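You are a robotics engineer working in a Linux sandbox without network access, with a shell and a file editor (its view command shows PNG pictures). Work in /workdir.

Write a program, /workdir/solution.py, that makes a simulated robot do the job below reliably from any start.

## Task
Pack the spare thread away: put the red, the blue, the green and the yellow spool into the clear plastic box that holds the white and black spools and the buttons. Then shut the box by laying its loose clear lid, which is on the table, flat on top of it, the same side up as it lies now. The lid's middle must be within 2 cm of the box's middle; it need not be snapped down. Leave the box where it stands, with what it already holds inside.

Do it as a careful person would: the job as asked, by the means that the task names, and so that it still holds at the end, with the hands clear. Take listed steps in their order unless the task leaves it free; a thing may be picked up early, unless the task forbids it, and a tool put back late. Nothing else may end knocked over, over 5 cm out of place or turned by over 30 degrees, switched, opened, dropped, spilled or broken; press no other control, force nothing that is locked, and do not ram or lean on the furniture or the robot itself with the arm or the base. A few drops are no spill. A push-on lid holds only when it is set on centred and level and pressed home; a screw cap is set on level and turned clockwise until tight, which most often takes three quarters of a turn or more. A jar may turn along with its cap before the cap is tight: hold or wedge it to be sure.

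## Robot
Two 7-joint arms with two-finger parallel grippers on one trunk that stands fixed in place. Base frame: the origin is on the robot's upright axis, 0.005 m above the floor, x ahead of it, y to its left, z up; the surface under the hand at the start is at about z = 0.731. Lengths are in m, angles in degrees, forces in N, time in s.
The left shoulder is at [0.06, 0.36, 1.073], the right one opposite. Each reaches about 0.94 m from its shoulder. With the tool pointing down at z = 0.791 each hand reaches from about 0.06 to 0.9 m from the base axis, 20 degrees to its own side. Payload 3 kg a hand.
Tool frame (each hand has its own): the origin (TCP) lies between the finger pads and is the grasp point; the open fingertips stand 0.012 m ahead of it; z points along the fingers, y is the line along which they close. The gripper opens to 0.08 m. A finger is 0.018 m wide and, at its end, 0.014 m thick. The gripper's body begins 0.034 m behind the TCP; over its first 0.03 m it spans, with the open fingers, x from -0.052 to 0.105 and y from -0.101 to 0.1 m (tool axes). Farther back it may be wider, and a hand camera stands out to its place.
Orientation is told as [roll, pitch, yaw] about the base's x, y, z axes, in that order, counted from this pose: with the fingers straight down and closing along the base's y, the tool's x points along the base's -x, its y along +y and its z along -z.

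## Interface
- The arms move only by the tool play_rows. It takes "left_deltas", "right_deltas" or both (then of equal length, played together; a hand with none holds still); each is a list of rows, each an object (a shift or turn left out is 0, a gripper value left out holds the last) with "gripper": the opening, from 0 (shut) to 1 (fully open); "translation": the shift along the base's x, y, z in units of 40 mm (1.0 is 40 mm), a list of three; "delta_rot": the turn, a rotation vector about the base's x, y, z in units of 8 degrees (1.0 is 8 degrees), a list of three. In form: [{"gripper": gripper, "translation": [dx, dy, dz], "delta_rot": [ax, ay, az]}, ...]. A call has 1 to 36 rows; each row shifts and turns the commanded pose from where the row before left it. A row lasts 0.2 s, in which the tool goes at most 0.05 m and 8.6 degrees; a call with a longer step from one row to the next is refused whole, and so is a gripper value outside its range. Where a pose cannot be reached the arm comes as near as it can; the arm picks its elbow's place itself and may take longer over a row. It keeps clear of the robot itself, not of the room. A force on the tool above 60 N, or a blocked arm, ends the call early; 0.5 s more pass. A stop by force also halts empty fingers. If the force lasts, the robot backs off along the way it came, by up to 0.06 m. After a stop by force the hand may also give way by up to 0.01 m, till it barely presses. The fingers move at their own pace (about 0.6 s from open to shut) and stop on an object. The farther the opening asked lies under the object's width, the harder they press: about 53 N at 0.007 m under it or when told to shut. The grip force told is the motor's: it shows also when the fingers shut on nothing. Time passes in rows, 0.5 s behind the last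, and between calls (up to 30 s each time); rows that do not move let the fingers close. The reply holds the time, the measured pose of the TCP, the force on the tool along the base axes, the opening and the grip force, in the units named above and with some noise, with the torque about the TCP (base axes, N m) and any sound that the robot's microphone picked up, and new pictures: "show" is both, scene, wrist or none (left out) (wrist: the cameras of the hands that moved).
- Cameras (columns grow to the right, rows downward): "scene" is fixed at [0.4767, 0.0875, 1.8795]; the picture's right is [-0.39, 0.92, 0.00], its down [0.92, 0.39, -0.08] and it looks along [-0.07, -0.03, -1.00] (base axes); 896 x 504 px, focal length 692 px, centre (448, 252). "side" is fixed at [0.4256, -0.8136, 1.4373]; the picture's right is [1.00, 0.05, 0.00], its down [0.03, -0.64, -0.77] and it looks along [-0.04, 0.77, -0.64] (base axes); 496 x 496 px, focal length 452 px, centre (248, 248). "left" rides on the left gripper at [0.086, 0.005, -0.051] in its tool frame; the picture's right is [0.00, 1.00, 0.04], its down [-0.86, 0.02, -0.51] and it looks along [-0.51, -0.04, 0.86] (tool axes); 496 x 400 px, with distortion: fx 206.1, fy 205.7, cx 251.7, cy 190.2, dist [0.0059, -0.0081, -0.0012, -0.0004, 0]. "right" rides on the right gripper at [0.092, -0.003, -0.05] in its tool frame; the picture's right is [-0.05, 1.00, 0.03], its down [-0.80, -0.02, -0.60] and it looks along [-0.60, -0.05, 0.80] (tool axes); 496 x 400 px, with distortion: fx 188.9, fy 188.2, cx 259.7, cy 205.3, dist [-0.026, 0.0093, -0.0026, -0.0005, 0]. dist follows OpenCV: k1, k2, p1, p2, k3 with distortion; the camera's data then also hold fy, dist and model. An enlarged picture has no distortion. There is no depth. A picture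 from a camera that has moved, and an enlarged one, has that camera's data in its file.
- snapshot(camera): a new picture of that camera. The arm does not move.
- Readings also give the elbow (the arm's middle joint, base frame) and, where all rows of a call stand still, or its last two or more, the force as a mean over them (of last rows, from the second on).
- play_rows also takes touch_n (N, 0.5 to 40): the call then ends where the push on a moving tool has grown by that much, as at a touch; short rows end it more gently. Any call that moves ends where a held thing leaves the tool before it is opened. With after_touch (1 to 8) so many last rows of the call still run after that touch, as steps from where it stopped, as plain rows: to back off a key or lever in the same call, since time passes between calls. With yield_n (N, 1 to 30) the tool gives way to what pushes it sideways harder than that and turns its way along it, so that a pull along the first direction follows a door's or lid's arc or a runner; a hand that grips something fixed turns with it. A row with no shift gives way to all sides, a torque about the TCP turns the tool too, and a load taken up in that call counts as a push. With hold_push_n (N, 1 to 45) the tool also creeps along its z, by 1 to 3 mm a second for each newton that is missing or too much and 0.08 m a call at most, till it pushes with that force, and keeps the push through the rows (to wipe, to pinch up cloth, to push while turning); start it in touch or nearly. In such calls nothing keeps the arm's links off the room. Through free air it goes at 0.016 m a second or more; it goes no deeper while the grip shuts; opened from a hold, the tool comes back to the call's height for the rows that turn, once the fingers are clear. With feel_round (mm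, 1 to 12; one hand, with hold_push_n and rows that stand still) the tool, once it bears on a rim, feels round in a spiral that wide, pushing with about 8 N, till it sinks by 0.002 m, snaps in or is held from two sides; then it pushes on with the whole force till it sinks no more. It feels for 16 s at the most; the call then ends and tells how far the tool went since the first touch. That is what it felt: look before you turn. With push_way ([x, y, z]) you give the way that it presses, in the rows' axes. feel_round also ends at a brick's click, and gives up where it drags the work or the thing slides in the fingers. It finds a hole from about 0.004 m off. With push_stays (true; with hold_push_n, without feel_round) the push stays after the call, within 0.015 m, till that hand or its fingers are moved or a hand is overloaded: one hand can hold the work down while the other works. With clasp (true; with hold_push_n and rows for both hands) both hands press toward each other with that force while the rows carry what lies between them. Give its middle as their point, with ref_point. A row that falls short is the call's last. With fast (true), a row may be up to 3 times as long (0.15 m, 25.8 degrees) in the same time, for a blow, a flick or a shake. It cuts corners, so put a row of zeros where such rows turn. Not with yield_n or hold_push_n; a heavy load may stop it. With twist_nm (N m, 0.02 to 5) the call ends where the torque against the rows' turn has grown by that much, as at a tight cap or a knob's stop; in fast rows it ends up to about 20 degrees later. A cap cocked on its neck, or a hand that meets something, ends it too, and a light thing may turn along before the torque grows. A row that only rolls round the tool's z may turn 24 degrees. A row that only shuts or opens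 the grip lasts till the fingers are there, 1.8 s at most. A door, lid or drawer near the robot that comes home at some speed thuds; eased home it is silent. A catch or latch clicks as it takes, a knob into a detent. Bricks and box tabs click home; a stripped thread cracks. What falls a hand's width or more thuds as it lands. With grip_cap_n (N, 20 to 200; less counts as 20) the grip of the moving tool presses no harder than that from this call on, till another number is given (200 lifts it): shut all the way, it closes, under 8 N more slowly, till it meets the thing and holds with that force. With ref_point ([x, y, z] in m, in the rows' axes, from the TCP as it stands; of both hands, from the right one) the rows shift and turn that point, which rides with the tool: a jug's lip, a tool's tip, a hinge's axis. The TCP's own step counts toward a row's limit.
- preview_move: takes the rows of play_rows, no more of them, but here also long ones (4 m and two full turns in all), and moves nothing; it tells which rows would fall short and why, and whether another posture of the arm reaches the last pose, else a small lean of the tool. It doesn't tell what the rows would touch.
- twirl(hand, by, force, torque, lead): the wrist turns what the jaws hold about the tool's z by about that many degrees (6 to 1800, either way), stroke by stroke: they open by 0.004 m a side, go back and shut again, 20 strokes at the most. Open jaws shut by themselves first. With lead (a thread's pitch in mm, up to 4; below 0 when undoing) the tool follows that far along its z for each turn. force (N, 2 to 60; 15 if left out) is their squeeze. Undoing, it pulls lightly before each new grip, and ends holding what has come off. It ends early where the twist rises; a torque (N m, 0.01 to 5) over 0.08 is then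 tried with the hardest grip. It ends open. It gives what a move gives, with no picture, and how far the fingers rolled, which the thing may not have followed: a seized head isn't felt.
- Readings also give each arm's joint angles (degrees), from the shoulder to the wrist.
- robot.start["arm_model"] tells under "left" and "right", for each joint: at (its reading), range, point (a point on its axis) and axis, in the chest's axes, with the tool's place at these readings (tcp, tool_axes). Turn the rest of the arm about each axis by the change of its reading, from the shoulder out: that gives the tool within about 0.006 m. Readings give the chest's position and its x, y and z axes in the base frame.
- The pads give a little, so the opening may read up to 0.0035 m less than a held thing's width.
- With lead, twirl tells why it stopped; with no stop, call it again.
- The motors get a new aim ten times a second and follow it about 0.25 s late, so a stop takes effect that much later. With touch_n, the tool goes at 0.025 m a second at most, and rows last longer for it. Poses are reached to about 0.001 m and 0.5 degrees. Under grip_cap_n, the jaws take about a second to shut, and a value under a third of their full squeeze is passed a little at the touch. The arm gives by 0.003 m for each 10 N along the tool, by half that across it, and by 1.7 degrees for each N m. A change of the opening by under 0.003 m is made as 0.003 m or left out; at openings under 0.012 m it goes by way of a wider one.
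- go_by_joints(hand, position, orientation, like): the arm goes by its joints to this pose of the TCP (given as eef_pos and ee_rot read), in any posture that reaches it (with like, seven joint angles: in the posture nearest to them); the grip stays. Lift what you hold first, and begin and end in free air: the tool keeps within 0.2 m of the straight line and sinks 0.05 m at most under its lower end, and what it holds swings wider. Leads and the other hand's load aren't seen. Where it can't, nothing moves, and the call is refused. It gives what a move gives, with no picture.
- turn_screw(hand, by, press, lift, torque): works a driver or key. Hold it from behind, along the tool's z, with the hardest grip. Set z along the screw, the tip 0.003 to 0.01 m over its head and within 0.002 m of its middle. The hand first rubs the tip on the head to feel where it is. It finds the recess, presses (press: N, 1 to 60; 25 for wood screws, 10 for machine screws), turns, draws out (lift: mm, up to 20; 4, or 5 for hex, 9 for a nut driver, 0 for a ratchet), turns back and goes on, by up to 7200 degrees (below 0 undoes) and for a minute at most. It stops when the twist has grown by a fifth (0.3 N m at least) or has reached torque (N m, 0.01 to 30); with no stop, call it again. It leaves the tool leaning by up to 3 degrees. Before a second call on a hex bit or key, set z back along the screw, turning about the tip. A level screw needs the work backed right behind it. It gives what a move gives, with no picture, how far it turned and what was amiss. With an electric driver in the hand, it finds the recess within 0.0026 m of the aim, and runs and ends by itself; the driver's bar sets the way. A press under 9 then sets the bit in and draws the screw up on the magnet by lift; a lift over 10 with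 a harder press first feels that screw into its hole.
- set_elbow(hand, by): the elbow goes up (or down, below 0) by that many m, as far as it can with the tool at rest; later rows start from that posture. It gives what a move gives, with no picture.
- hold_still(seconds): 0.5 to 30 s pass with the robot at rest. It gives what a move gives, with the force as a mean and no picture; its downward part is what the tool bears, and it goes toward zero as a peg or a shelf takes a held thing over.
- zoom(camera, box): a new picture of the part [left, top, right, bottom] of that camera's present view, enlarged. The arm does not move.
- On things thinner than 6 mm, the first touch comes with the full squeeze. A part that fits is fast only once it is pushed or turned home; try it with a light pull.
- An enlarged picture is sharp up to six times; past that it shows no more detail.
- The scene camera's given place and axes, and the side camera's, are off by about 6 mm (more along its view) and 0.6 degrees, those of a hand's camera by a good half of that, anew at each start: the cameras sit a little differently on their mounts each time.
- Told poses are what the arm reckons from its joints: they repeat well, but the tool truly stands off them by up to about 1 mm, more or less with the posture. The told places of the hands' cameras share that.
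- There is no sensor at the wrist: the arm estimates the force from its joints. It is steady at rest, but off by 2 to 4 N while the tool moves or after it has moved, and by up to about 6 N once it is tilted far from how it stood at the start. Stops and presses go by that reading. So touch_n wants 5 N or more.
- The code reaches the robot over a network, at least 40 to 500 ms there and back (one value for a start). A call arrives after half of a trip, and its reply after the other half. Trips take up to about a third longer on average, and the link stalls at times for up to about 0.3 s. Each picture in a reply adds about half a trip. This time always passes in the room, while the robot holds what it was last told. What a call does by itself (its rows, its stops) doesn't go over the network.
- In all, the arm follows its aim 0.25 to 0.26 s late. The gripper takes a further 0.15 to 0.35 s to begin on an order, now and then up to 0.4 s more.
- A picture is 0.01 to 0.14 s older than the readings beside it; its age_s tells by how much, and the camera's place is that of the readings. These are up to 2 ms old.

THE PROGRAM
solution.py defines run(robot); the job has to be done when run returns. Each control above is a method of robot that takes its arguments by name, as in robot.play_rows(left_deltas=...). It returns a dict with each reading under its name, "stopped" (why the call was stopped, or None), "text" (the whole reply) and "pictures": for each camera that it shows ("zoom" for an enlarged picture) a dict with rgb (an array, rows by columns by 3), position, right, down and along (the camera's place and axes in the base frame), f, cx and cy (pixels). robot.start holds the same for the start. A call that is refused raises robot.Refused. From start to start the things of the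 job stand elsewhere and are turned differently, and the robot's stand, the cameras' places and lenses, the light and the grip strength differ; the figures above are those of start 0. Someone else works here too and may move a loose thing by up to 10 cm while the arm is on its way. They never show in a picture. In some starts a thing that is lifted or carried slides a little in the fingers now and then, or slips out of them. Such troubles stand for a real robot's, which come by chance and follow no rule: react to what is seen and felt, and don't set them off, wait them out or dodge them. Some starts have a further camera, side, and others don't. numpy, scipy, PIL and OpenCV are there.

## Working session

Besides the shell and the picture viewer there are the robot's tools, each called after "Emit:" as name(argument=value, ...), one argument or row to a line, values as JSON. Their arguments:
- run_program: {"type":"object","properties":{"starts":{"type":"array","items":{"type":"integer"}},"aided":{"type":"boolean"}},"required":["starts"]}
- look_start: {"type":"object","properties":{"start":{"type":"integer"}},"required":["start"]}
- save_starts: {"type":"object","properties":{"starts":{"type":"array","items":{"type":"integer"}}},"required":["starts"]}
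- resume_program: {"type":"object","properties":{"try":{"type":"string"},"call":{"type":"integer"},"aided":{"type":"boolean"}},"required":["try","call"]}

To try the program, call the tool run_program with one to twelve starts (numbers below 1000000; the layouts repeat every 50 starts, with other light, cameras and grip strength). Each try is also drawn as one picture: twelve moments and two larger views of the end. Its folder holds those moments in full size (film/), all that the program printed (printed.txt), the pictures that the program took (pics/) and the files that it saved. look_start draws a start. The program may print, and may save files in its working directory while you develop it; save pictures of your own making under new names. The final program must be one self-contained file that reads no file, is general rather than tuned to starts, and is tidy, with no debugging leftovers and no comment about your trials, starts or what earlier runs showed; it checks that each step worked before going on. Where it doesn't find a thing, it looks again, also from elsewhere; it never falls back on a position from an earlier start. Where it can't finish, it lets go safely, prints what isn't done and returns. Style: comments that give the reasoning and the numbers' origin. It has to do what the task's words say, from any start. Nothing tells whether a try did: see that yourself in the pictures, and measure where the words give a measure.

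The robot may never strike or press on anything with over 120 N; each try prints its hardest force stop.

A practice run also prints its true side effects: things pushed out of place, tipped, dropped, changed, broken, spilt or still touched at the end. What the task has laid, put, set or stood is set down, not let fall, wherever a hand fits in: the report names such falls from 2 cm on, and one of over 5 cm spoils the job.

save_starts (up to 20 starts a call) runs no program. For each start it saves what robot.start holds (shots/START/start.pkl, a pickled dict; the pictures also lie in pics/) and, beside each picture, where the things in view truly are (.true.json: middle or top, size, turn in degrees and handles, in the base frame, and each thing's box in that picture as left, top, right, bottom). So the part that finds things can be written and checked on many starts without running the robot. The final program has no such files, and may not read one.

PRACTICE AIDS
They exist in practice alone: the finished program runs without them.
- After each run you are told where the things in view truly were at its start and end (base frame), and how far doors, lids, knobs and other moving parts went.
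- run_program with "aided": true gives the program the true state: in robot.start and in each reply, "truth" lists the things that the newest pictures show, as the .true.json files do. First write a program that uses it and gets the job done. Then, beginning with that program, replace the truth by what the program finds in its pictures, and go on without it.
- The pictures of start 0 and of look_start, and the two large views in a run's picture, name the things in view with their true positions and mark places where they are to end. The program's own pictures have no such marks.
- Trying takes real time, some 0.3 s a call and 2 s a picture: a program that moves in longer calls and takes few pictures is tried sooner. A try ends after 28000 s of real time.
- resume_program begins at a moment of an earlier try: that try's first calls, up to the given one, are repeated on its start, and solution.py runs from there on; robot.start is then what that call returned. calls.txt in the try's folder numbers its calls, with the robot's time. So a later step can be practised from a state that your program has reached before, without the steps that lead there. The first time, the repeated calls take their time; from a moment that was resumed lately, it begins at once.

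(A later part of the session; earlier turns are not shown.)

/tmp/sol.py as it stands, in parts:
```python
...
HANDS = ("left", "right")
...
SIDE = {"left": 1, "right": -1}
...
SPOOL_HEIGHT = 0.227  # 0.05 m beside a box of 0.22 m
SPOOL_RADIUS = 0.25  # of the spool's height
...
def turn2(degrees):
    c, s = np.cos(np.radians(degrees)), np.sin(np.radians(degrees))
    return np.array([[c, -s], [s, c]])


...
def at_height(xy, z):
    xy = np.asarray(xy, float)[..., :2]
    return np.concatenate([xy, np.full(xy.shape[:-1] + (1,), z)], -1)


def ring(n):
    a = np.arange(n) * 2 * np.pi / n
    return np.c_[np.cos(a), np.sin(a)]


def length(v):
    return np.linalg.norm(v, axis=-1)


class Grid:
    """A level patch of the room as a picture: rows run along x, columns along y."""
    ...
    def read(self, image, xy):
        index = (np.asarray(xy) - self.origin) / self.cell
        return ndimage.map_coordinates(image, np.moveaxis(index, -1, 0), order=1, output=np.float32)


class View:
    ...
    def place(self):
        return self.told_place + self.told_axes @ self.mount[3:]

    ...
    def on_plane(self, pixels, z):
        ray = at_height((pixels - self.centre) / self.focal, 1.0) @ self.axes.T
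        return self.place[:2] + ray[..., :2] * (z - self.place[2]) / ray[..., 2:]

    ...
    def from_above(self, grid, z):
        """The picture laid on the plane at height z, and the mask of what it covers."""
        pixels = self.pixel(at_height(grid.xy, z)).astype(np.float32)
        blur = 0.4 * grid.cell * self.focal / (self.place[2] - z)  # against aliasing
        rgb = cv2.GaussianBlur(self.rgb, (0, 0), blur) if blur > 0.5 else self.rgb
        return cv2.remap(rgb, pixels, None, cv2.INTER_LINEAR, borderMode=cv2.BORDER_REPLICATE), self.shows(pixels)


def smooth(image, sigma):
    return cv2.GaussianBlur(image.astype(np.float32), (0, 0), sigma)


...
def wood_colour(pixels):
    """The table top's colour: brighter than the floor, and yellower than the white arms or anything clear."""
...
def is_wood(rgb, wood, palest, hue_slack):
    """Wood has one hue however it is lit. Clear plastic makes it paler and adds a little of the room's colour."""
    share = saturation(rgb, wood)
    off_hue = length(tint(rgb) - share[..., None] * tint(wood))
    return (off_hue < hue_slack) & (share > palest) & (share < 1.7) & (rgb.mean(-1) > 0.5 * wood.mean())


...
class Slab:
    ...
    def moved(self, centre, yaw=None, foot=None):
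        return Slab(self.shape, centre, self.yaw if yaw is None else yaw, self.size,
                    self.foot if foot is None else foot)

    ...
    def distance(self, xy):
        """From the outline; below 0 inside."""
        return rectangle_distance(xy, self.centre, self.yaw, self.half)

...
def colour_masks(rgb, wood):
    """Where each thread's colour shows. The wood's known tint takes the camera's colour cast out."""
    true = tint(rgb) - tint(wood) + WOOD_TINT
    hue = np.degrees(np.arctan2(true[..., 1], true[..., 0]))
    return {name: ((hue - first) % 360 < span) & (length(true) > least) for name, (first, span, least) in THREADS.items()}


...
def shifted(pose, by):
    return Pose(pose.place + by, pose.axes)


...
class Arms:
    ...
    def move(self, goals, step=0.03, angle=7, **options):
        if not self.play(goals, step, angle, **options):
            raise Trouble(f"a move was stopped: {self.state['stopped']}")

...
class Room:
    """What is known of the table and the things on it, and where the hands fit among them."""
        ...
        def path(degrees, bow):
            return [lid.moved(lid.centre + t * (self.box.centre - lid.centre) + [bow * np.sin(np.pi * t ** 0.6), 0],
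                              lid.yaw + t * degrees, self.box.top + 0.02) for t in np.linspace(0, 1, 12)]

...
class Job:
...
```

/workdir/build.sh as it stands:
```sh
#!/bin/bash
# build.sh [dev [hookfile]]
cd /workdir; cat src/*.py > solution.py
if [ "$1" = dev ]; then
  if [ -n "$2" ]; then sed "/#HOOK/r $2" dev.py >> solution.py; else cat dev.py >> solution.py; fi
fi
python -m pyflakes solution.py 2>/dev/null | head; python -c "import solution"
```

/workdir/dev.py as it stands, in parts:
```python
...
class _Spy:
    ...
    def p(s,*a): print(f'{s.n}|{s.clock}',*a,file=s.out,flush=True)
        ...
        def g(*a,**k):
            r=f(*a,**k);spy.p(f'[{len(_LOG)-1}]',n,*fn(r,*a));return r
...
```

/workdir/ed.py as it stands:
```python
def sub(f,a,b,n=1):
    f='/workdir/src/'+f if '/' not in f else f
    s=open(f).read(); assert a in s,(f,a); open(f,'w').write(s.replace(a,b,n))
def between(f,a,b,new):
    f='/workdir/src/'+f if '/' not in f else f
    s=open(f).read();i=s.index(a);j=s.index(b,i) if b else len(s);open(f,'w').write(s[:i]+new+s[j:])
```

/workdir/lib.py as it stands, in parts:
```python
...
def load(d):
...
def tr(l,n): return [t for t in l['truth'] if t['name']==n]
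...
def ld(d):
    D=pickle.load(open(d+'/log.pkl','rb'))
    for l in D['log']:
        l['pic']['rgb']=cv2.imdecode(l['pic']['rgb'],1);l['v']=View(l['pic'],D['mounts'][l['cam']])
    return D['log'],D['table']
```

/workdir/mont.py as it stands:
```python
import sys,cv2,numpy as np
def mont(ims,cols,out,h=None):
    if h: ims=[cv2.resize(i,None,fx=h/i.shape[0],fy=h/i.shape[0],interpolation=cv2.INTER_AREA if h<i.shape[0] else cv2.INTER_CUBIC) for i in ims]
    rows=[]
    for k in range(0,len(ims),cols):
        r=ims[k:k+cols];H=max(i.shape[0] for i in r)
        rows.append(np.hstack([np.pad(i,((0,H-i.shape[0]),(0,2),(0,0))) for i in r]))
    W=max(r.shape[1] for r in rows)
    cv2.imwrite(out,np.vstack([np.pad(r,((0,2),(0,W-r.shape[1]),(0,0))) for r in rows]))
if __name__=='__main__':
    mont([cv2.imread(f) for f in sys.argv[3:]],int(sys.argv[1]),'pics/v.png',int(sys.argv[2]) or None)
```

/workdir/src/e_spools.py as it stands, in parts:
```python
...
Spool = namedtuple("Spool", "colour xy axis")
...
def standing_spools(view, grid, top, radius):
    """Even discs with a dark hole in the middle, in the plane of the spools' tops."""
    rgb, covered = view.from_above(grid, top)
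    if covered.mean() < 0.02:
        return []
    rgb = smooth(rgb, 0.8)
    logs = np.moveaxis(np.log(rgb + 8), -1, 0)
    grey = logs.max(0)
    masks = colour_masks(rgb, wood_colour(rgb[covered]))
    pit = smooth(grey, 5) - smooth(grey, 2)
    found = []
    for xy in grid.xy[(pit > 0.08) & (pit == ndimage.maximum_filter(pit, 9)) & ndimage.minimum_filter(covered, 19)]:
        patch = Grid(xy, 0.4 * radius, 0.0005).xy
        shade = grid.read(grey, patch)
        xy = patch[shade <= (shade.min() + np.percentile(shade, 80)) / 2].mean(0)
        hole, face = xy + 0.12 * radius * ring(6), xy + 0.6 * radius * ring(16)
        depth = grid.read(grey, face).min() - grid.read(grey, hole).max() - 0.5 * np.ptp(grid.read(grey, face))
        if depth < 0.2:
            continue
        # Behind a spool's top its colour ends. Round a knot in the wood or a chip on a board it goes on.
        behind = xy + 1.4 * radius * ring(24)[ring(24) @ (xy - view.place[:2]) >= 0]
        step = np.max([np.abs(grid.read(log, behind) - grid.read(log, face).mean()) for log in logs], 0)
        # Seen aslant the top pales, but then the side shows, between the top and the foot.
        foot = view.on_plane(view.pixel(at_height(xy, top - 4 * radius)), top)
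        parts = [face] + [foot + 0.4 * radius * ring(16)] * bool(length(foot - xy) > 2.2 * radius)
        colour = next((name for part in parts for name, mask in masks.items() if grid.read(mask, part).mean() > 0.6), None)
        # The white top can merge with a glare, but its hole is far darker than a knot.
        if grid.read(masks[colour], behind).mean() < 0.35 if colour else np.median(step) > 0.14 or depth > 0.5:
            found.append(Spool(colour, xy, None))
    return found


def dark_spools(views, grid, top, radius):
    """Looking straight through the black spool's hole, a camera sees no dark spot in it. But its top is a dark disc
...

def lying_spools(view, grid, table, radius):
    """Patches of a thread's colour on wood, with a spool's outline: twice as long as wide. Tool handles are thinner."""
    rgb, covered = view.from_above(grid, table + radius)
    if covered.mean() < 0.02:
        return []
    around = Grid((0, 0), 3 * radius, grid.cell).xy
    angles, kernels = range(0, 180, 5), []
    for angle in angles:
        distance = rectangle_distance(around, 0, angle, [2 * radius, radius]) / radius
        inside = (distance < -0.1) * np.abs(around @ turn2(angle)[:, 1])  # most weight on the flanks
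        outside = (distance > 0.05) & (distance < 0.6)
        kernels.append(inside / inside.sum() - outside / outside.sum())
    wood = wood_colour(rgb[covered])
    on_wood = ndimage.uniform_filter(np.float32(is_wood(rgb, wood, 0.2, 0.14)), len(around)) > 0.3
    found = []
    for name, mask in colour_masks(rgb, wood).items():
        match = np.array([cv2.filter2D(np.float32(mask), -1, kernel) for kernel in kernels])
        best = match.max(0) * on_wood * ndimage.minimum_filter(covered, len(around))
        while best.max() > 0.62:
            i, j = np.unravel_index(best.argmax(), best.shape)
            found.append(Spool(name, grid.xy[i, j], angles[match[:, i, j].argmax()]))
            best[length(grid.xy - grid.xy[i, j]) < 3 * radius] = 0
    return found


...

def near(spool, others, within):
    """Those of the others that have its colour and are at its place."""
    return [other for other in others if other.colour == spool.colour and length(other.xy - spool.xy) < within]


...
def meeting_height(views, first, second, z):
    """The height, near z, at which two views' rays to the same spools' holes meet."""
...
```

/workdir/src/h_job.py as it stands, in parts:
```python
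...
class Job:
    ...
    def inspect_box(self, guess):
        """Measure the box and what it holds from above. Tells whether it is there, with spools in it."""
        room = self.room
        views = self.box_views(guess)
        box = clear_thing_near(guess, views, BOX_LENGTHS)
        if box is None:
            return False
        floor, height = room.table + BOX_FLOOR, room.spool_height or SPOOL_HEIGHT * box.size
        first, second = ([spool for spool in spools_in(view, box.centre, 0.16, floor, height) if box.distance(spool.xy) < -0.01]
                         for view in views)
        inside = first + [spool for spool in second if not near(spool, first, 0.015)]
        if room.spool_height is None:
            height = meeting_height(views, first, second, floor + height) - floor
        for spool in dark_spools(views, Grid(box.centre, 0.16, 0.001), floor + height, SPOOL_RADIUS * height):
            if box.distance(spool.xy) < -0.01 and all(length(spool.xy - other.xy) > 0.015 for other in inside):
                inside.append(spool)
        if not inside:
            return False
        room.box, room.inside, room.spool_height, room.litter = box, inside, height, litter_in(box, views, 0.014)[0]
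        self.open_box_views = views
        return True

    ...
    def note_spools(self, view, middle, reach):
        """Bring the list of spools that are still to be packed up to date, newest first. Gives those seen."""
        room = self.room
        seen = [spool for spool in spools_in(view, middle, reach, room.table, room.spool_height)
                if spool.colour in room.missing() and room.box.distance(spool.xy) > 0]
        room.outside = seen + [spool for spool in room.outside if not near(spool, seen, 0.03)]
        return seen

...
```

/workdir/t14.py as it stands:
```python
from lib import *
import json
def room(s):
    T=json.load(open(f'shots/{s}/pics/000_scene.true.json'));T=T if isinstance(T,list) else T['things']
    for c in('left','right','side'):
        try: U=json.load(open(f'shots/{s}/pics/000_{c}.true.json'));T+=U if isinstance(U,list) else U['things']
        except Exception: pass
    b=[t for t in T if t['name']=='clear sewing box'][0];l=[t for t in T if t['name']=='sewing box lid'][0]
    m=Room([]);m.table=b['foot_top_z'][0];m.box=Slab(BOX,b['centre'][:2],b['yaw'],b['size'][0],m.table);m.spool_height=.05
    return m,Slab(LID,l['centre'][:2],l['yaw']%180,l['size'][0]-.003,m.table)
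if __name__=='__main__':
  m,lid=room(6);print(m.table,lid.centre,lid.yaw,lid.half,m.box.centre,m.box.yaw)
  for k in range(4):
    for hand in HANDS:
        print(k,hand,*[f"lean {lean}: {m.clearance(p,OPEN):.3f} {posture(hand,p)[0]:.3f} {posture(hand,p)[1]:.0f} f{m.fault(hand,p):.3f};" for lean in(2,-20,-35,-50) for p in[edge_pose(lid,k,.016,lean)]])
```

View /workdir/pics/v.png

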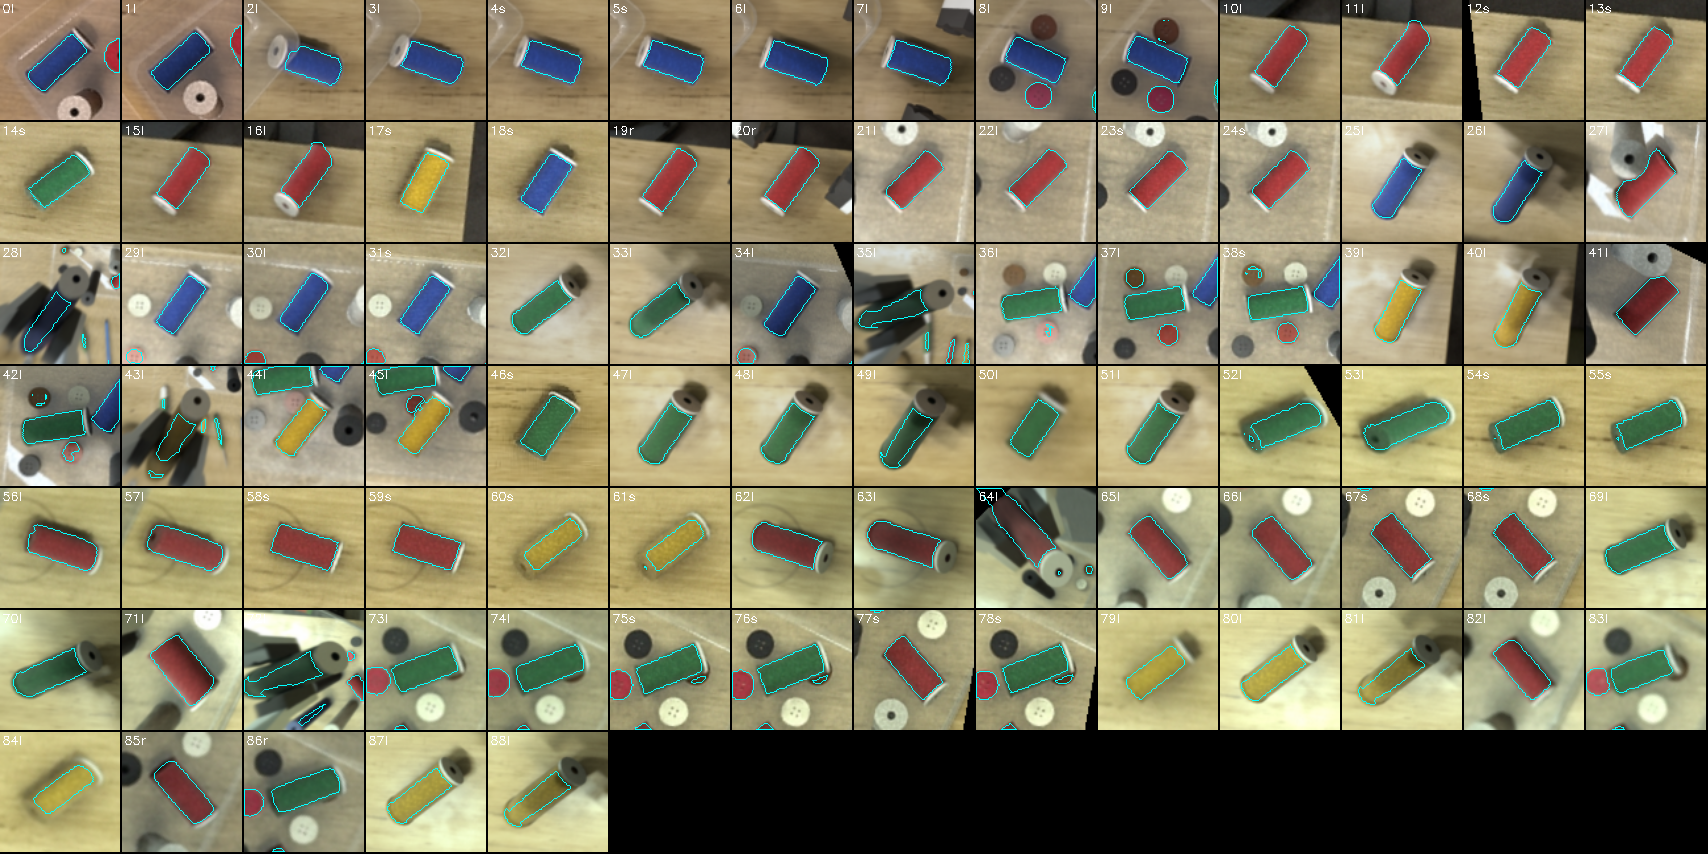

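```bash
cd /workdir && cat > t29.py <<'E'
from lib import *
def feats(v,xy,table,h,col=None):
    r=h/4;g=Grid(xy,.13,.001);rgb,cov=v.from_above(g,table+1.8*r);wood=wood_colour(rgb[cov]);rgb=smooth(rgb,.8);best=None
    W=is_wood(rgb,wood,.2,.14)
    for n,m in colour_masks(rgb,wood).items():
        if col and n!=col: continue
        lab,c=ndimage.label(ndimage.binary_opening(m&cov,iterations=3))
        for k in range(c):
            b=lab==k+1;P=g.xy[b];d=length(P-xy[:2]).min()
            if best is None or d<best[0]:
                ev,E=np.linalg.eigh(np.cov(P.T));w,l=np.sqrt(12*ev)
                out=ndimage.distance_transform_edt(~b)*g.cell
                ringm=(out>.4*r)&(out<r)
                core=ndimage.binary_erosion(b,iterations=3);gr=np.log(rgb.mean(-1)+8)
                best=(d,n[0],round(l/h,2),round(w/2/r,2),round(len(P)*1e-6/w/l,2),round(W[ringm].mean(),2),round(length(P.mean(0)-xy[:2])*1000),round(float(np.abs(gr-smooth(gr,2.5))[core].mean())*100,1),np.degrees(np.arctan2(E[1,1],E[0,1]))%180//1)
    return best and best[1:]
T=[]
for k,(d,i,cam,tag,v,z,t) in enumerate(pickle.load(open('/tmp/lying.pkl','rb'))):
    if tag=='box_in_place':continue
    v.rgb=v.rgb.astype(np.float32);f=feats(v,np.array(t['centre']),t['foot_top_z'][0],t['size'][2]);T.append(f[1:])
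    if f[1]<.85 or f[2]<.82 or f[4]<.65 or f[5]>3: print(k,*f)
print(np.percentile(T,[0,10,50,90,100],axis=0))
for k,(d,i,cam,v,z,h,s) in enumerate(pickle.load(open('/tmp/false.pkl','rb'))):
    if s[2] is None: continue
    f=feats(v,s[1],z,h,s[0])
    if f and .7<f[1]<1.3 and .55<f[2]<1.3: print('F',k,cam,*f)
E
python t29.py
```

```text
0 b 0.92 0.73 1.01 0.99 2 2.4 132.0
1 b 0.92 0.75 1.01 1.0 3 2.8 132.0
2 b 0.87 0.91 1.02 0.9 7 1.7 73.0
3 b 0.94 0.95 1.01 1.0 5 1.4 71.0
6 b 0.97 0.95 1.01 0.97 4 1.7 70.0
7 b 1.0 0.94 1.01 0.94 4 1.8 70.0
17 y 0.93 0.84 1.01 1.0 4 1.5 150.0
18 b 0.92 0.85 1.01 0.96 4 1.9 146.0
25 b 0.92 0.71 1.01 0.95 3 2.1 147.0
26 b 0.91 0.67 1.01 0.93 4 2.8 146.0
29 b 0.91 0.72 1.01 1.0 0 2.2 144.0
30 b 0.94 0.73 1.01 1.0 0 2.1 144.0
31 b 0.92 0.77 1.01 1.0 2 2.2 144.0
32 g 0.94 0.75 1.01 0.93 3 3.1 128.0
33 g 0.92 0.71 1.01 0.9 4 3.1 128.0
36 g 0.91 0.79 1.02 0.9 2 2.3 100.0
37 g 0.91 0.78 1.02 0.8 2 2.4 101.0
38 g 0.93 0.81 1.02 0.84 3 2.5 100.0
39 y 0.94 0.73 1.01 0.94 3 1.1 151.0
40 y 0.94 0.67 1.01 0.92 5 1.8 151.0
44 y 0.92 0.74 1.01 0.85 2 1.4 141.0
45 y 0.92 0.79 1.01 0.82 1 1.6 142.0
47 g 0.93 0.79 1.01 0.95 5 1.8 144.0
48 g 0.93 0.8 1.01 0.92 5 2.4 145.0
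49 g 0.94 0.63 0.99 0.87 7 3.7 145.0
51 g 0.93 0.79 1.01 0.95 5 1.9 145.0
52 g 0.97 0.78 1.01 0.93 2 1.6 111.0
53 g 1.24 0.74 1.01 0.98 3 2.1 111.0
60 y 0.91 0.68 1.01 1.0 2 1.4 127.0
61 y 0.91 0.68 1.01 1.0 2 1.4 127.0
63 r 0.97 0.81 1.01 0.98 4 2.2 70.0
69 g 0.95 0.8 1.01 0.89 2 2.1 112.0
70 g 0.95 0.77 1.01 0.82 3 2.4 112.0
74 g 1.0 0.81 1.02 0.88 0 1.9 111.0
79 y 0.9 0.74 1.01 0.95 3 1.0 127.0
80 y 0.95 0.71 1.0 0.89 3 1.2 127.0
81 y 0.97 0.58 1.0 0.88 4 2.4 127.0
83 g 0.87 0.81 1.02 0.75 3 2.0 111.0
84 y 0.9 0.69 1.02 1.0 2 1.2 125.0
86 g 1.0 0.78 1.02 0.92 1 2.0 110.0
87 y 0.95 0.7 1.01 0.9 3 1.2 127.0
88 y 0.97 0.58 0.99 0.88 4 2.1 127.0
[[  0.87    0.58    0.99    0.72    0.      1.     40.   ]
 [  0.91    0.698   1.      0.82    1.      1.4    63.8  ]
 [  0.94    0.82    1.01    0.95    2.      2.1   127.   ]
 [  0.972   0.91    1.02    1.      4.      2.9   146.   ]
 [  1.24    0.96    1.03    1.      7.      3.7   151.   ]]
F 22 left g 1.03 1.21 0.84 0.91 9 2.3 168.0
F 28 right g 1.2 0.6 1.02 0.69 21 5.1 178.0
F 57 right r 0.96 0.6 0.88 0.35 7 7.5 175.0
F 62 right y 1.16 1.01 0.96 0.52 9 4.5 88.0
F 76 right y 1.28 0.84 0.98 0.62 9 3.5 88.0
F 79 right y 1.05 0.67 1.01 0.63 7 4.2 88.0
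F 89 left r 1.28 0.9 0.84 0.36 3 2.7 84.0
```

```bash
cd /workdir && cat > /tmp/e.py <<'E'
import sys;sys.path.insert(0,'/workdir')
from ed import *
between('e_spools.py','def lying_spools(','def near(','''def lying_spools(view, grid, table, height, expected):
    """Patches of a thread's colour with a spool's outline and wood all round. Tool handles are slimmer.
    A colour that is `expected` here, having been carried here, may also show in part."""
    radius = SPOOL_RADIUS * height
    rgb, covered = view.from_above(grid, table + 1.8 * radius)  # the level of the thread that shows best
    if covered.mean() < 0.02:
        return []
    wood, rgb = wood_colour(rgb[covered]), smooth(rgb, 0.8)
    wooden, found = is_wood(rgb, wood, 0.2, 0.14), []
    for name, mask in colour_masks(rgb, wood).items():
        patches, _ = ndimage.label(ndimage.binary_opening(mask & covered, iterations=3))
        areas = np.bincount(patches.ravel()) * grid.cell ** 2 / (2 * radius * height)
        for k in np.flatnonzero((areas > 0.45) & (areas < 1.5)):  # as shares of a spool's outline; a button has 0.3
            patch = patches == k
            spread, axes = np.linalg.eigh(np.cov(grid.xy[patch].T))
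            wide, long = np.sqrt(12 * spread) / [2 * radius, height]  # the sides of a rectangle with that spread
            around = ndimage.binary_dilation(patch, iterations=14) & ~ndimage.binary_dilation(patch, iterations=6)
            # The flanks look pale, which narrows the patch, and an end face may lengthen it.
            whole = 0.78 < long < 1.3 and 0.55 * long < wide < 1.2 and areas[k] > 0.94 * long * wide
            if wooden[around].mean() > 0.4 if name in expected else whole and wooden[around].mean() > 0.65:
                found.append(Spool(name, grid.xy[patch].mean(0), np.degrees(np.arctan2(axes[1, 1], axes[0, 1]))))
    return found


def spools_in(view, grid, table, height, expected=()):
    """Standing and lying spools. Seen aslant, a standing spool has a lying one's outline too."""
    standing = standing_spools(view, grid, table + height, SPOOL_RADIUS * height)
    lying = lying_spools(view, grid, table, height, expected)
    return standing + [spool for spool in lying if not near(spool, standing, height)]


''')
between('h_job.py','''        first, second = ([spool for''','''        if not inside:''','''        grid, carried = Grid(box.centre, 0.16, 0.001), [spool.colour for spool in self.tried]
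        first, second = (spools_in(view, grid, floor, height, carried) for view in views)
        inside = []
        for spool in sorted(first + second + dark_spools(views, grid, floor + height, SPOOL_RADIUS * height),
                            key=lambda spool: spool.axis is not None):
            twice = any(other.colour == spool.colour if spool.colour else length(other.xy - spool.xy) < 0.015
                        for other in inside)
            if box.distance(spool.xy) < -0.01 and not twice:
                inside.append(spool)
''')
sub('h_job.py','''        room.box, room.inside,''','''        if room.spool_height is None:
            in_first = [spool for spool in first if box.distance(spool.xy) < 0]
            height = meeting_height(views, in_first, second, floor + height) - floor
        room.box, room.inside,''')
sub('h_job.py','spools_in(view, middle, reach, room.table','spools_in(view, Grid(middle, reach, 0.001), room.table')
E
python /tmp/e.py; cat > t30.py <<'E'
from lib import *
import re
from t14 import room
def ft(v,s,top,radius):
    g=Grid(s.xy,.13,.001);rgb,cov=v.from_above(g,top);rgb=smooth(rgb,.8);xy=s.xy;wood=wood_colour(rgb[cov])
    logs=np.moveaxis(np.log(rgb+8),-1,0);grey=logs.max(0);m=colour_masks(rgb,wood)[s.colour]
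    R=ring(24);B=R[R@(xy-v.place[:2])>=0]
    face=np.concatenate([xy+a*radius*R for a in(.45,.6,.75)])
    return [np.ptp(g.read(grey,face)),np.ptp(g.read(logs[0],face)),g.read(m,xy+1.4*radius*B).mean(),g.read(m,xy+.6*radius*R).mean(),g.read(is_wood(rgb,wood,.5,.08),xy+1.5*radius*B).mean()]
for k,(d,i,cam,v,z,h,s) in enumerate(pickle.load(open('/tmp/false.pkl','rb'))):
    if s[2] is None: print('F',k,s[0],np.round(ft(v,Spool(*s),z+h,h/4),2))
T=[]
for d in sorted(glob.glob('runs/01[4-7]*')):
    L,z=ld(d);m,lid=room(int(d.split('start')[1])%50);h=m.box.size*SPOOL_HEIGHT
    for i,l in enumerate(L):
        if l['tag'] not in('reach_for','next_spool','inspect_box') or l['tag']=='inspect_box' and i%5>2:continue
        v=l['v'];c=v.on_plane(np.array(v.rgb.shape[1::-1])/2,z)
        for s in standing_spools(v,Grid(c,.25 if l['cam']=='scene' else .15,.001),z+h,h/4):
            if s.colour:
                f=ft(v,s,z+h,h/4);T.append(f)
                if f[0]>.45 or f[1]>.6 or f[2]>.1: print(d[9:],i,l['tag'],s.colour,s.xy.round(2),np.round(f,2))
print(len(T),np.percentile(T,[0,5,50,95,99,100],axis=0).round(2))
E
python t30.py
```

```text
F 8 yellow [1.19 1.16 0.08 0.   0.  ]
F 16 blue [0.27 0.32 0.33 1.   0.  ]
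F 25 blue [0.32 0.48 0.33 0.98 0.  ]
F 34 blue [0.24 0.34 0.26 1.   0.  ]
F 40 blue [0.23 0.32 0.26 1.   0.  ]
F 54 blue [0.23 0.32 0.23 1.   0.  ]
F 55 blue [0.27 0.36 0.23 1.   0.  ]
F 61 blue [0.27 0.43 0.18 1.   0.  ]
F 65 blue [0.37 0.49 0.22 0.98 0.  ]
F 66 blue [0.35 0.48 0.18 0.96 0.  ]
start56 25 reach_for yellow [0.53 0.24] [0.59 0.59 0.   1.   1.  ]
start56 30 reach_for blue [0.39 0.49] [0.56 0.65 0.   1.   1.  ]
start71 40 inspect_box yellow [ 0.51 -0.16] [0.07 0.07 0.11 1.   0.67]
start71 41 inspect_box yellow [ 0.51 -0.16] [0.12 0.12 0.21 1.   0.35]
start73 20 reach_for blue [0.38 0.37] [0.47 0.56 0.   1.   1.  ]
start73 25 reach_for yellow [0.43 0.42] [0.47 0.47 0.   1.   1.  ]
start8 20 reach_for red [0.46 0.27] [0.61 0.61 0.   1.   0.76]
start8 25 reach_for yellow [0.5  0.22] [0.69 0.69 0.   1.   1.  ]
start8 30 reach_for blue [0.54 0.27] [0.64 0.8  0.   1.   1.  ]
start8 35 reach_for green [0.53 0.33] [0.54 0.71 0.   1.   1.  ]
start9 25 reach_for red [0.43 0.48] [0.58 0.58 0.   1.   1.  ]
start15 25 reach_for yellow [0.5  0.43] [0.47 0.47 0.   1.   1.  ]
start20 20 reach_for green [0.47 0.48] [0.5  0.63 0.   1.   0.73]
start22 25 reach_for green [0.42 0.45] [0.51 0.58 0.   1.   1.  ]
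start25 15 inspect_box blue [0.67 0.44] [0.26 0.58 0.75 1.   0.  ]
start25 22 inspect_box blue [0.68 0.44] [0.27 0.63 0.75 1.   0.  ]
start25 27 inspect_box blue [0.67 0.44] [0.27 0.57 0.75 1.   0.  ]
start25 30 reach_for red [0.4  0.51] [0.51 0.51 0.   1.   1.  ]
start25 32 inspect_box blue [0.67 0.44] [0.27 0.58 0.75 1.   0.  ]
start26 17 next_spool blue [0.76 0.26] [0.36 0.58 0.53 0.98 0.  ]
start26 35 reach_for yellow [0.49 0.37] [0.46 0.46 0.   1.   1.  ]
start28 30 reach_for red [0.37 0.4 ] [0.48 0.48 0.   1.   1.  ]
start69 17 next_spool blue [0.7  0.44] [0.4  0.6  0.33 0.84 0.  ]
start69 24 next_spool blue [0.7  0.44] [0.39 0.6  0.33 0.84 0.  ]
start69 36 next_spool blue [0.7  0.44] [0.4  0.6  0.33 0.84 0.  ]
start69 44 reach_for blue [0.64 0.47] [0.21 0.71 0.08 0.61 0.  ]
start69 48 reach_for blue [0.66 0.46] [0.5  0.82 0.17 0.9  0.  ]
start69 53 next_spool blue [0.7  0.44] [0.4  0.61 0.33 0.84 0.  ]
start77 20 reach_for blue [0.48 0.21] [0.59 0.78 0.   1.   1.  ]
start77 27 reach_for blue [0.49 0.15] [0.52 0.72 0.   1.   0.83]
start77 32 reach_for green [0.43 0.26] [0.48 0.58 0.   1.   1.  ]
start77 39 reach_for green [0.48 0.17] [0.51 0.66 0.   1.   1.  ]
start77 49 reach_for red [0.61 0.31] [0.67 0.67 0.   1.   1.  ]
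787 [[0.04 0.04 0.   0.61 0.  ]
 [0.06 0.06 0.   1.   0.17]
 [0.08 0.15 0.   1.   1.  ]
 [0.4  0.47 0.   1.   1.  ]
 [0.54 0.66 0.33 1.   1.  ]
 [0.69 0.82 0.75 1.   1.  ]]
```

```bash
cd /workdir && cat > /tmp/e.py <<'E'
import sys;sys.path.insert(0,'/workdir')
from ed import *
sub('e_spools.py','''    masks = colour_masks(rgb, wood_colour(rgb[covered]))
    pit''','''    wood = wood_colour(rgb[covered])
    masks, wooden = colour_masks(rgb, wood), is_wood(rgb, wood, 0.3, 0.12)
    pit''')
sub('e_spools.py','''        # The white top can merge with a glare, but its hole is far darker than a knot.
        if grid.read(masks[colour], behind).mean() < 0.35 if colour else np.median(step) > 0.14 or depth > 0.5:
''','''        if colour:
            apart = grid.read(masks[colour], behind).mean() <= 0.03 + 0.5 * grid.read(wooden, behind).mean()
        else:  # the white top can merge with a glare, but its hole is far darker than a knot
            apart = np.median(step) > 0.14 or depth > 0.5
        if apart:
''')
E
python /tmp/e.py; cat > t31.py <<'E'
from lib import *
from t14 import room
from multiprocessing import Pool
cv2.setNumThreads(1)
O={};exec(''.join(open(f).read() for f in sorted(glob.glob('/workdir/src_bak2/*.py'))),O)
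def f(d):
    L,z=ld(d);m,lid=room(int(d.split('start')[1])%50);h=m.box.size*SPOOL_HEIGHT;r=''
    for i,l in enumerate(L):
        if l['tag'] not in('reach_for','next_spool','inspect_box'):continue
        v=l['v'];c=v.on_plane(np.array(v.rgb.shape[1::-1])/2,z);g=Grid(c,.25 if l['cam']=='scene' else .15,.001)
        old=O['standing_spools'](v,g,z+h,h/4);new=spools_in(v,g,z,h)
        for s in old:
            if s.colour and not [n for n in near(s,new,.005) if n.axis is None]: r+=f' lost{i}{s.colour[0]}{s.xy.round(2)}'
        for s in new:
            if s.axis is not None: r+=f' L{i}{s.colour[0]}{s.xy.round(2)}'
    return r and d[9:]+r
print('\n'.join(filter(None,Pool(2).map(f,sorted(glob.glob('runs/01[4-7]*'))))))
n=0
for k,(d,i,cam,v,z,h,s) in enumerate(pickle.load(open('/tmp/false.pkl','rb'))):
    if near(Spool(*s),spools_in(v,Grid(v.on_plane(np.array(v.rgb.shape[1::-1])/2,z),.3,.001),z,h),.03): print('false',k,end='; ')
for k,(d,i,cam,tag,v,z,t) in enumerate(pickle.load(open('/tmp/lying.pkl','rb'))):
    v.rgb=v.rgb.astype(np.float32)
    if tag!='box_in_place' and not [s for s in spools_in(v,Grid(t['centre'],.13,.001),t['foot_top_z'][0],t['size'][2]) if s.axis is not None and length(s.xy-t['centre'][:2])<.008]: print('missed',k,end='; ')
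E
time python t31.py
```

```text
start11 L19g[0.5  0.26] L20g[0.5  0.26]
start7 L19g[0.46 0.3 ]
start73 L19y[0.44 0.42]
start8 L18g[0.67 0.01] L20y[0.5  0.22] L25b[0.55 0.26]
start15 L18g[ 0.75 -0.04] L19y[0.51 0.43]
start24 L38r[0.71 0.11]
start25 L20g[0.4  0.35] lost27b[0.67 0.44] L29y[0.41 0.44] L30y[0.4  0.45] lost32b[0.67 0.44] lost39b[0.67 0.44]
start26 lost17b[0.76 0.26]
start27 L33g[0.69 0.08]
start29 L24r[0.44 0.36]
start65 L19y[0.51 0.43] L31g[0.57 0.49] L51b[0.49 0.08] L52b[0.49 0.08]
start69 lost17b[0.7  0.44] lost24b[0.7  0.44] L35b[0.5  0.29] lost36b[0.7  0.44] L36b[0.5  0.29] L38y[0.58 0.43] L42b[0.5  0.29] L47b[0.5  0.29] lost48b[0.66 0.46] L52b[0.5  0.29] lost53b[0.7  0.44] L53b[0.5  0.29] L55b[0.5  0.29] L56b[0.5  0.29] L58b[0.41 0.1 ] L59b[0.41 0.1 ]
start70 L43r[0.62 0.47]
real	1m34.485s
user	2m5.045s
sys	0m5.825s
```

```bash
cd /workdir && python - <<'E'
from lib import *
for d in ['018_start76','017_start70','017_start77']:
    D=pickle.load(open(f'runs/{d}/log.pkl','rb'));p=None
    for i,l in enumerate(D['log']):
        t=tr(l,'clear sewing box')
        if t and t[0]['centre']!=p: p=t[0]['centre'];print(d,i,l['n'],l['tag'],p)
E
grep -n TIPPED runs/018_start76/log.txt
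```

```text
018_start76 0 3 survey [0.519, -0.011, 0.838]
018_start76 21 72 find_box [0.521, -0.013, 0.838]
017_start70 0 3 survey [0.509, 0.012, 0.765]
017_start70 29 104 inspect_box [0.51, 0.012, 0.765]
017_start70 46 189 inspect_box [0.51, 0.011, 0.765]
017_start77 0 3 survey [0.554, 0.025, 0.744]
017_start77 29 104 inspect_box [0.554, 0.024, 0.744]
017_start77 46 189 inspect_box [0.555, 0.024, 0.744]
15:69|128.2 TIPPED
26:100|188.5 TIPPED
37:131|248.2 TIPPED
48:162|307.6 TIPPED
```

```bash
cd /workdir && cat > /tmp/e.py <<'E'
import sys;sys.path.insert(0,'/workdir')
from ed import *
sub('e_spools.py','''            if wooden[around].mean() > 0.4 if name in expected else whole and wooden[around].mean() > 0.65:
''','''            on_wood = wooden[around].mean() * covered[around].all()
            if (whole and on_wood > 0.65) or (name in expected and on_wood > 0.4):
''')
sub('h_job.py','''up to date, newest first. Gives''','''up to date. Gives''')
sub('h_job.py','''seen + [spool for spool in room.outside if not near(spool, seen, 0.03)]''','''[spool for spool in room.outside if not near(spool, seen, 0.03)] + seen''')
E
python /tmp/e.py; python - <<'E'
from lib import *
import json,re
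from t14 import room
for d in sorted(glob.glob('runs/01[3-8]*')):
    s=int(d.split('start')[1])%50;T=[]
    for c in('scene','left','right','side'):
        try: U=json.load(open(f'shots/{s}/pics/000_{c}.true.json'));T+=U if isinstance(U,list) else U['things']
        except Exception: pass
    S=np.array([t['centre'][:2] for t in T if t['name']=='thread spool']);m,lid=room(s)
    txt=open(d+'/log.txt').read();first=[l for l in txt.split('\n') if 'note_spools' in l][:2]
    P=[np.array([float(a),float(b)]) for a,b in re.findall(r' [rgby]\(([-0-9.]+),([-0-9.]+)\)',' '.join(first))]
    fl=re.search(r'find_lid \[([-0-9.]+), ([-0-9.]+)',txt)
    print(d[5:],round(1000*max(length(S-p).min() for p in P)),fl and round(1000*length(np.float64(fl.groups())-lid.centre)),end='; ')
E
cat runs/016_start22/calls.txt | head -5; ls runs/016_start22
```

```text
013_start2 1 None; 013_start23 1 None; 013_start3 1 None; 013_start4 1 None; 013_start5 2 None; 013_start6 1 None; 014_start10 1 None; 014_start11 1 None; 014_start56 1 None; 014_start7 1 None; 014_start71 1 None; 014_start73 1 None; 014_start8 2 None; 014_start9 1 None; 015_start12 1 1; 015_start13 1 1; 015_start14 1 1; 015_start15 1 1; 015_start16 1 1; 015_start17 1 0; 015_start19 2 1; 015_start20 1 756; 016_start20 1 1; 016_start22 1 1; 016_start24 0 0; 016_start25 1 1; 016_start26 1 0; 016_start27 1 1; 016_start28 2 1; 016_start29 1 1; 017_start65 1 None; 017_start69 1 None; 017_start70 2 None; 017_start77 1 None; 018_start66 1 None; 018_start74 1 None; 018_start76 1 None; 1 2.7 s go_by_joints
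2 6.3 s go_by_joints
3 6.6 s zoom
4 9.7 s go_by_joints
5 10.9 s hold_still
calls.txt
film
film.png
log.pkl
log.txt
pics
printed.txt
solution.py
```

```bash
cd /workdir && cat > hook_slip.py <<'E'
    Room.missing=lambda m:[]
    K=dict(n=0,case=None,lid=0,path=0)
    _fl=Job.find_lid;_lp=Room.lid_path;_sq=Job.squeeze
    CASES={(.528,.140):'off',(.591,.220):9,(.533,.152):6,(.545,.117):'turn',(.453,.140):1,(.519,-.011):8}
    def fl(j):
        K['case']=CASES[min(CASES,key=lambda c:length(j.room.box.centre-c))]
        l=_fl(j);K['lid']+=1
        return l.moved(l.centre+[.02,-.06]) if K['lid']==1 and K['case']==1 else l
    def lp(m,l):
        P=_lp(m,l);K['path']+=1;K['n']=0
        if K['path']==1 and K['case']=='off': P[-1]=P[-1].moved(P[-1].centre+[.018,-.025])
        if K['path']==1 and K['case']=='turn': P[-1]=P[-1].moved(P[-1].centre+[-.015,0],P[-1].yaw+12)
        return P
    def sq(j,l,i):
        K['n']+=1
        if K['path']==1 and K['n']-1==K['case']:
            a=j.arms;u=at_height(turn2(l.yaw)[:,0],0.)
            a.move({h:shifted(a.aim[h],SIDE[h]*.012*u) for h in HANDS});spy.p('LID DROPPED')
        return _sq(j,l,i)
    Job.find_lid=fl;Room.lid_path=lp;Job.squeeze=sq
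E
./build.sh dev hook_slip.py
```

```text
(no output)
```

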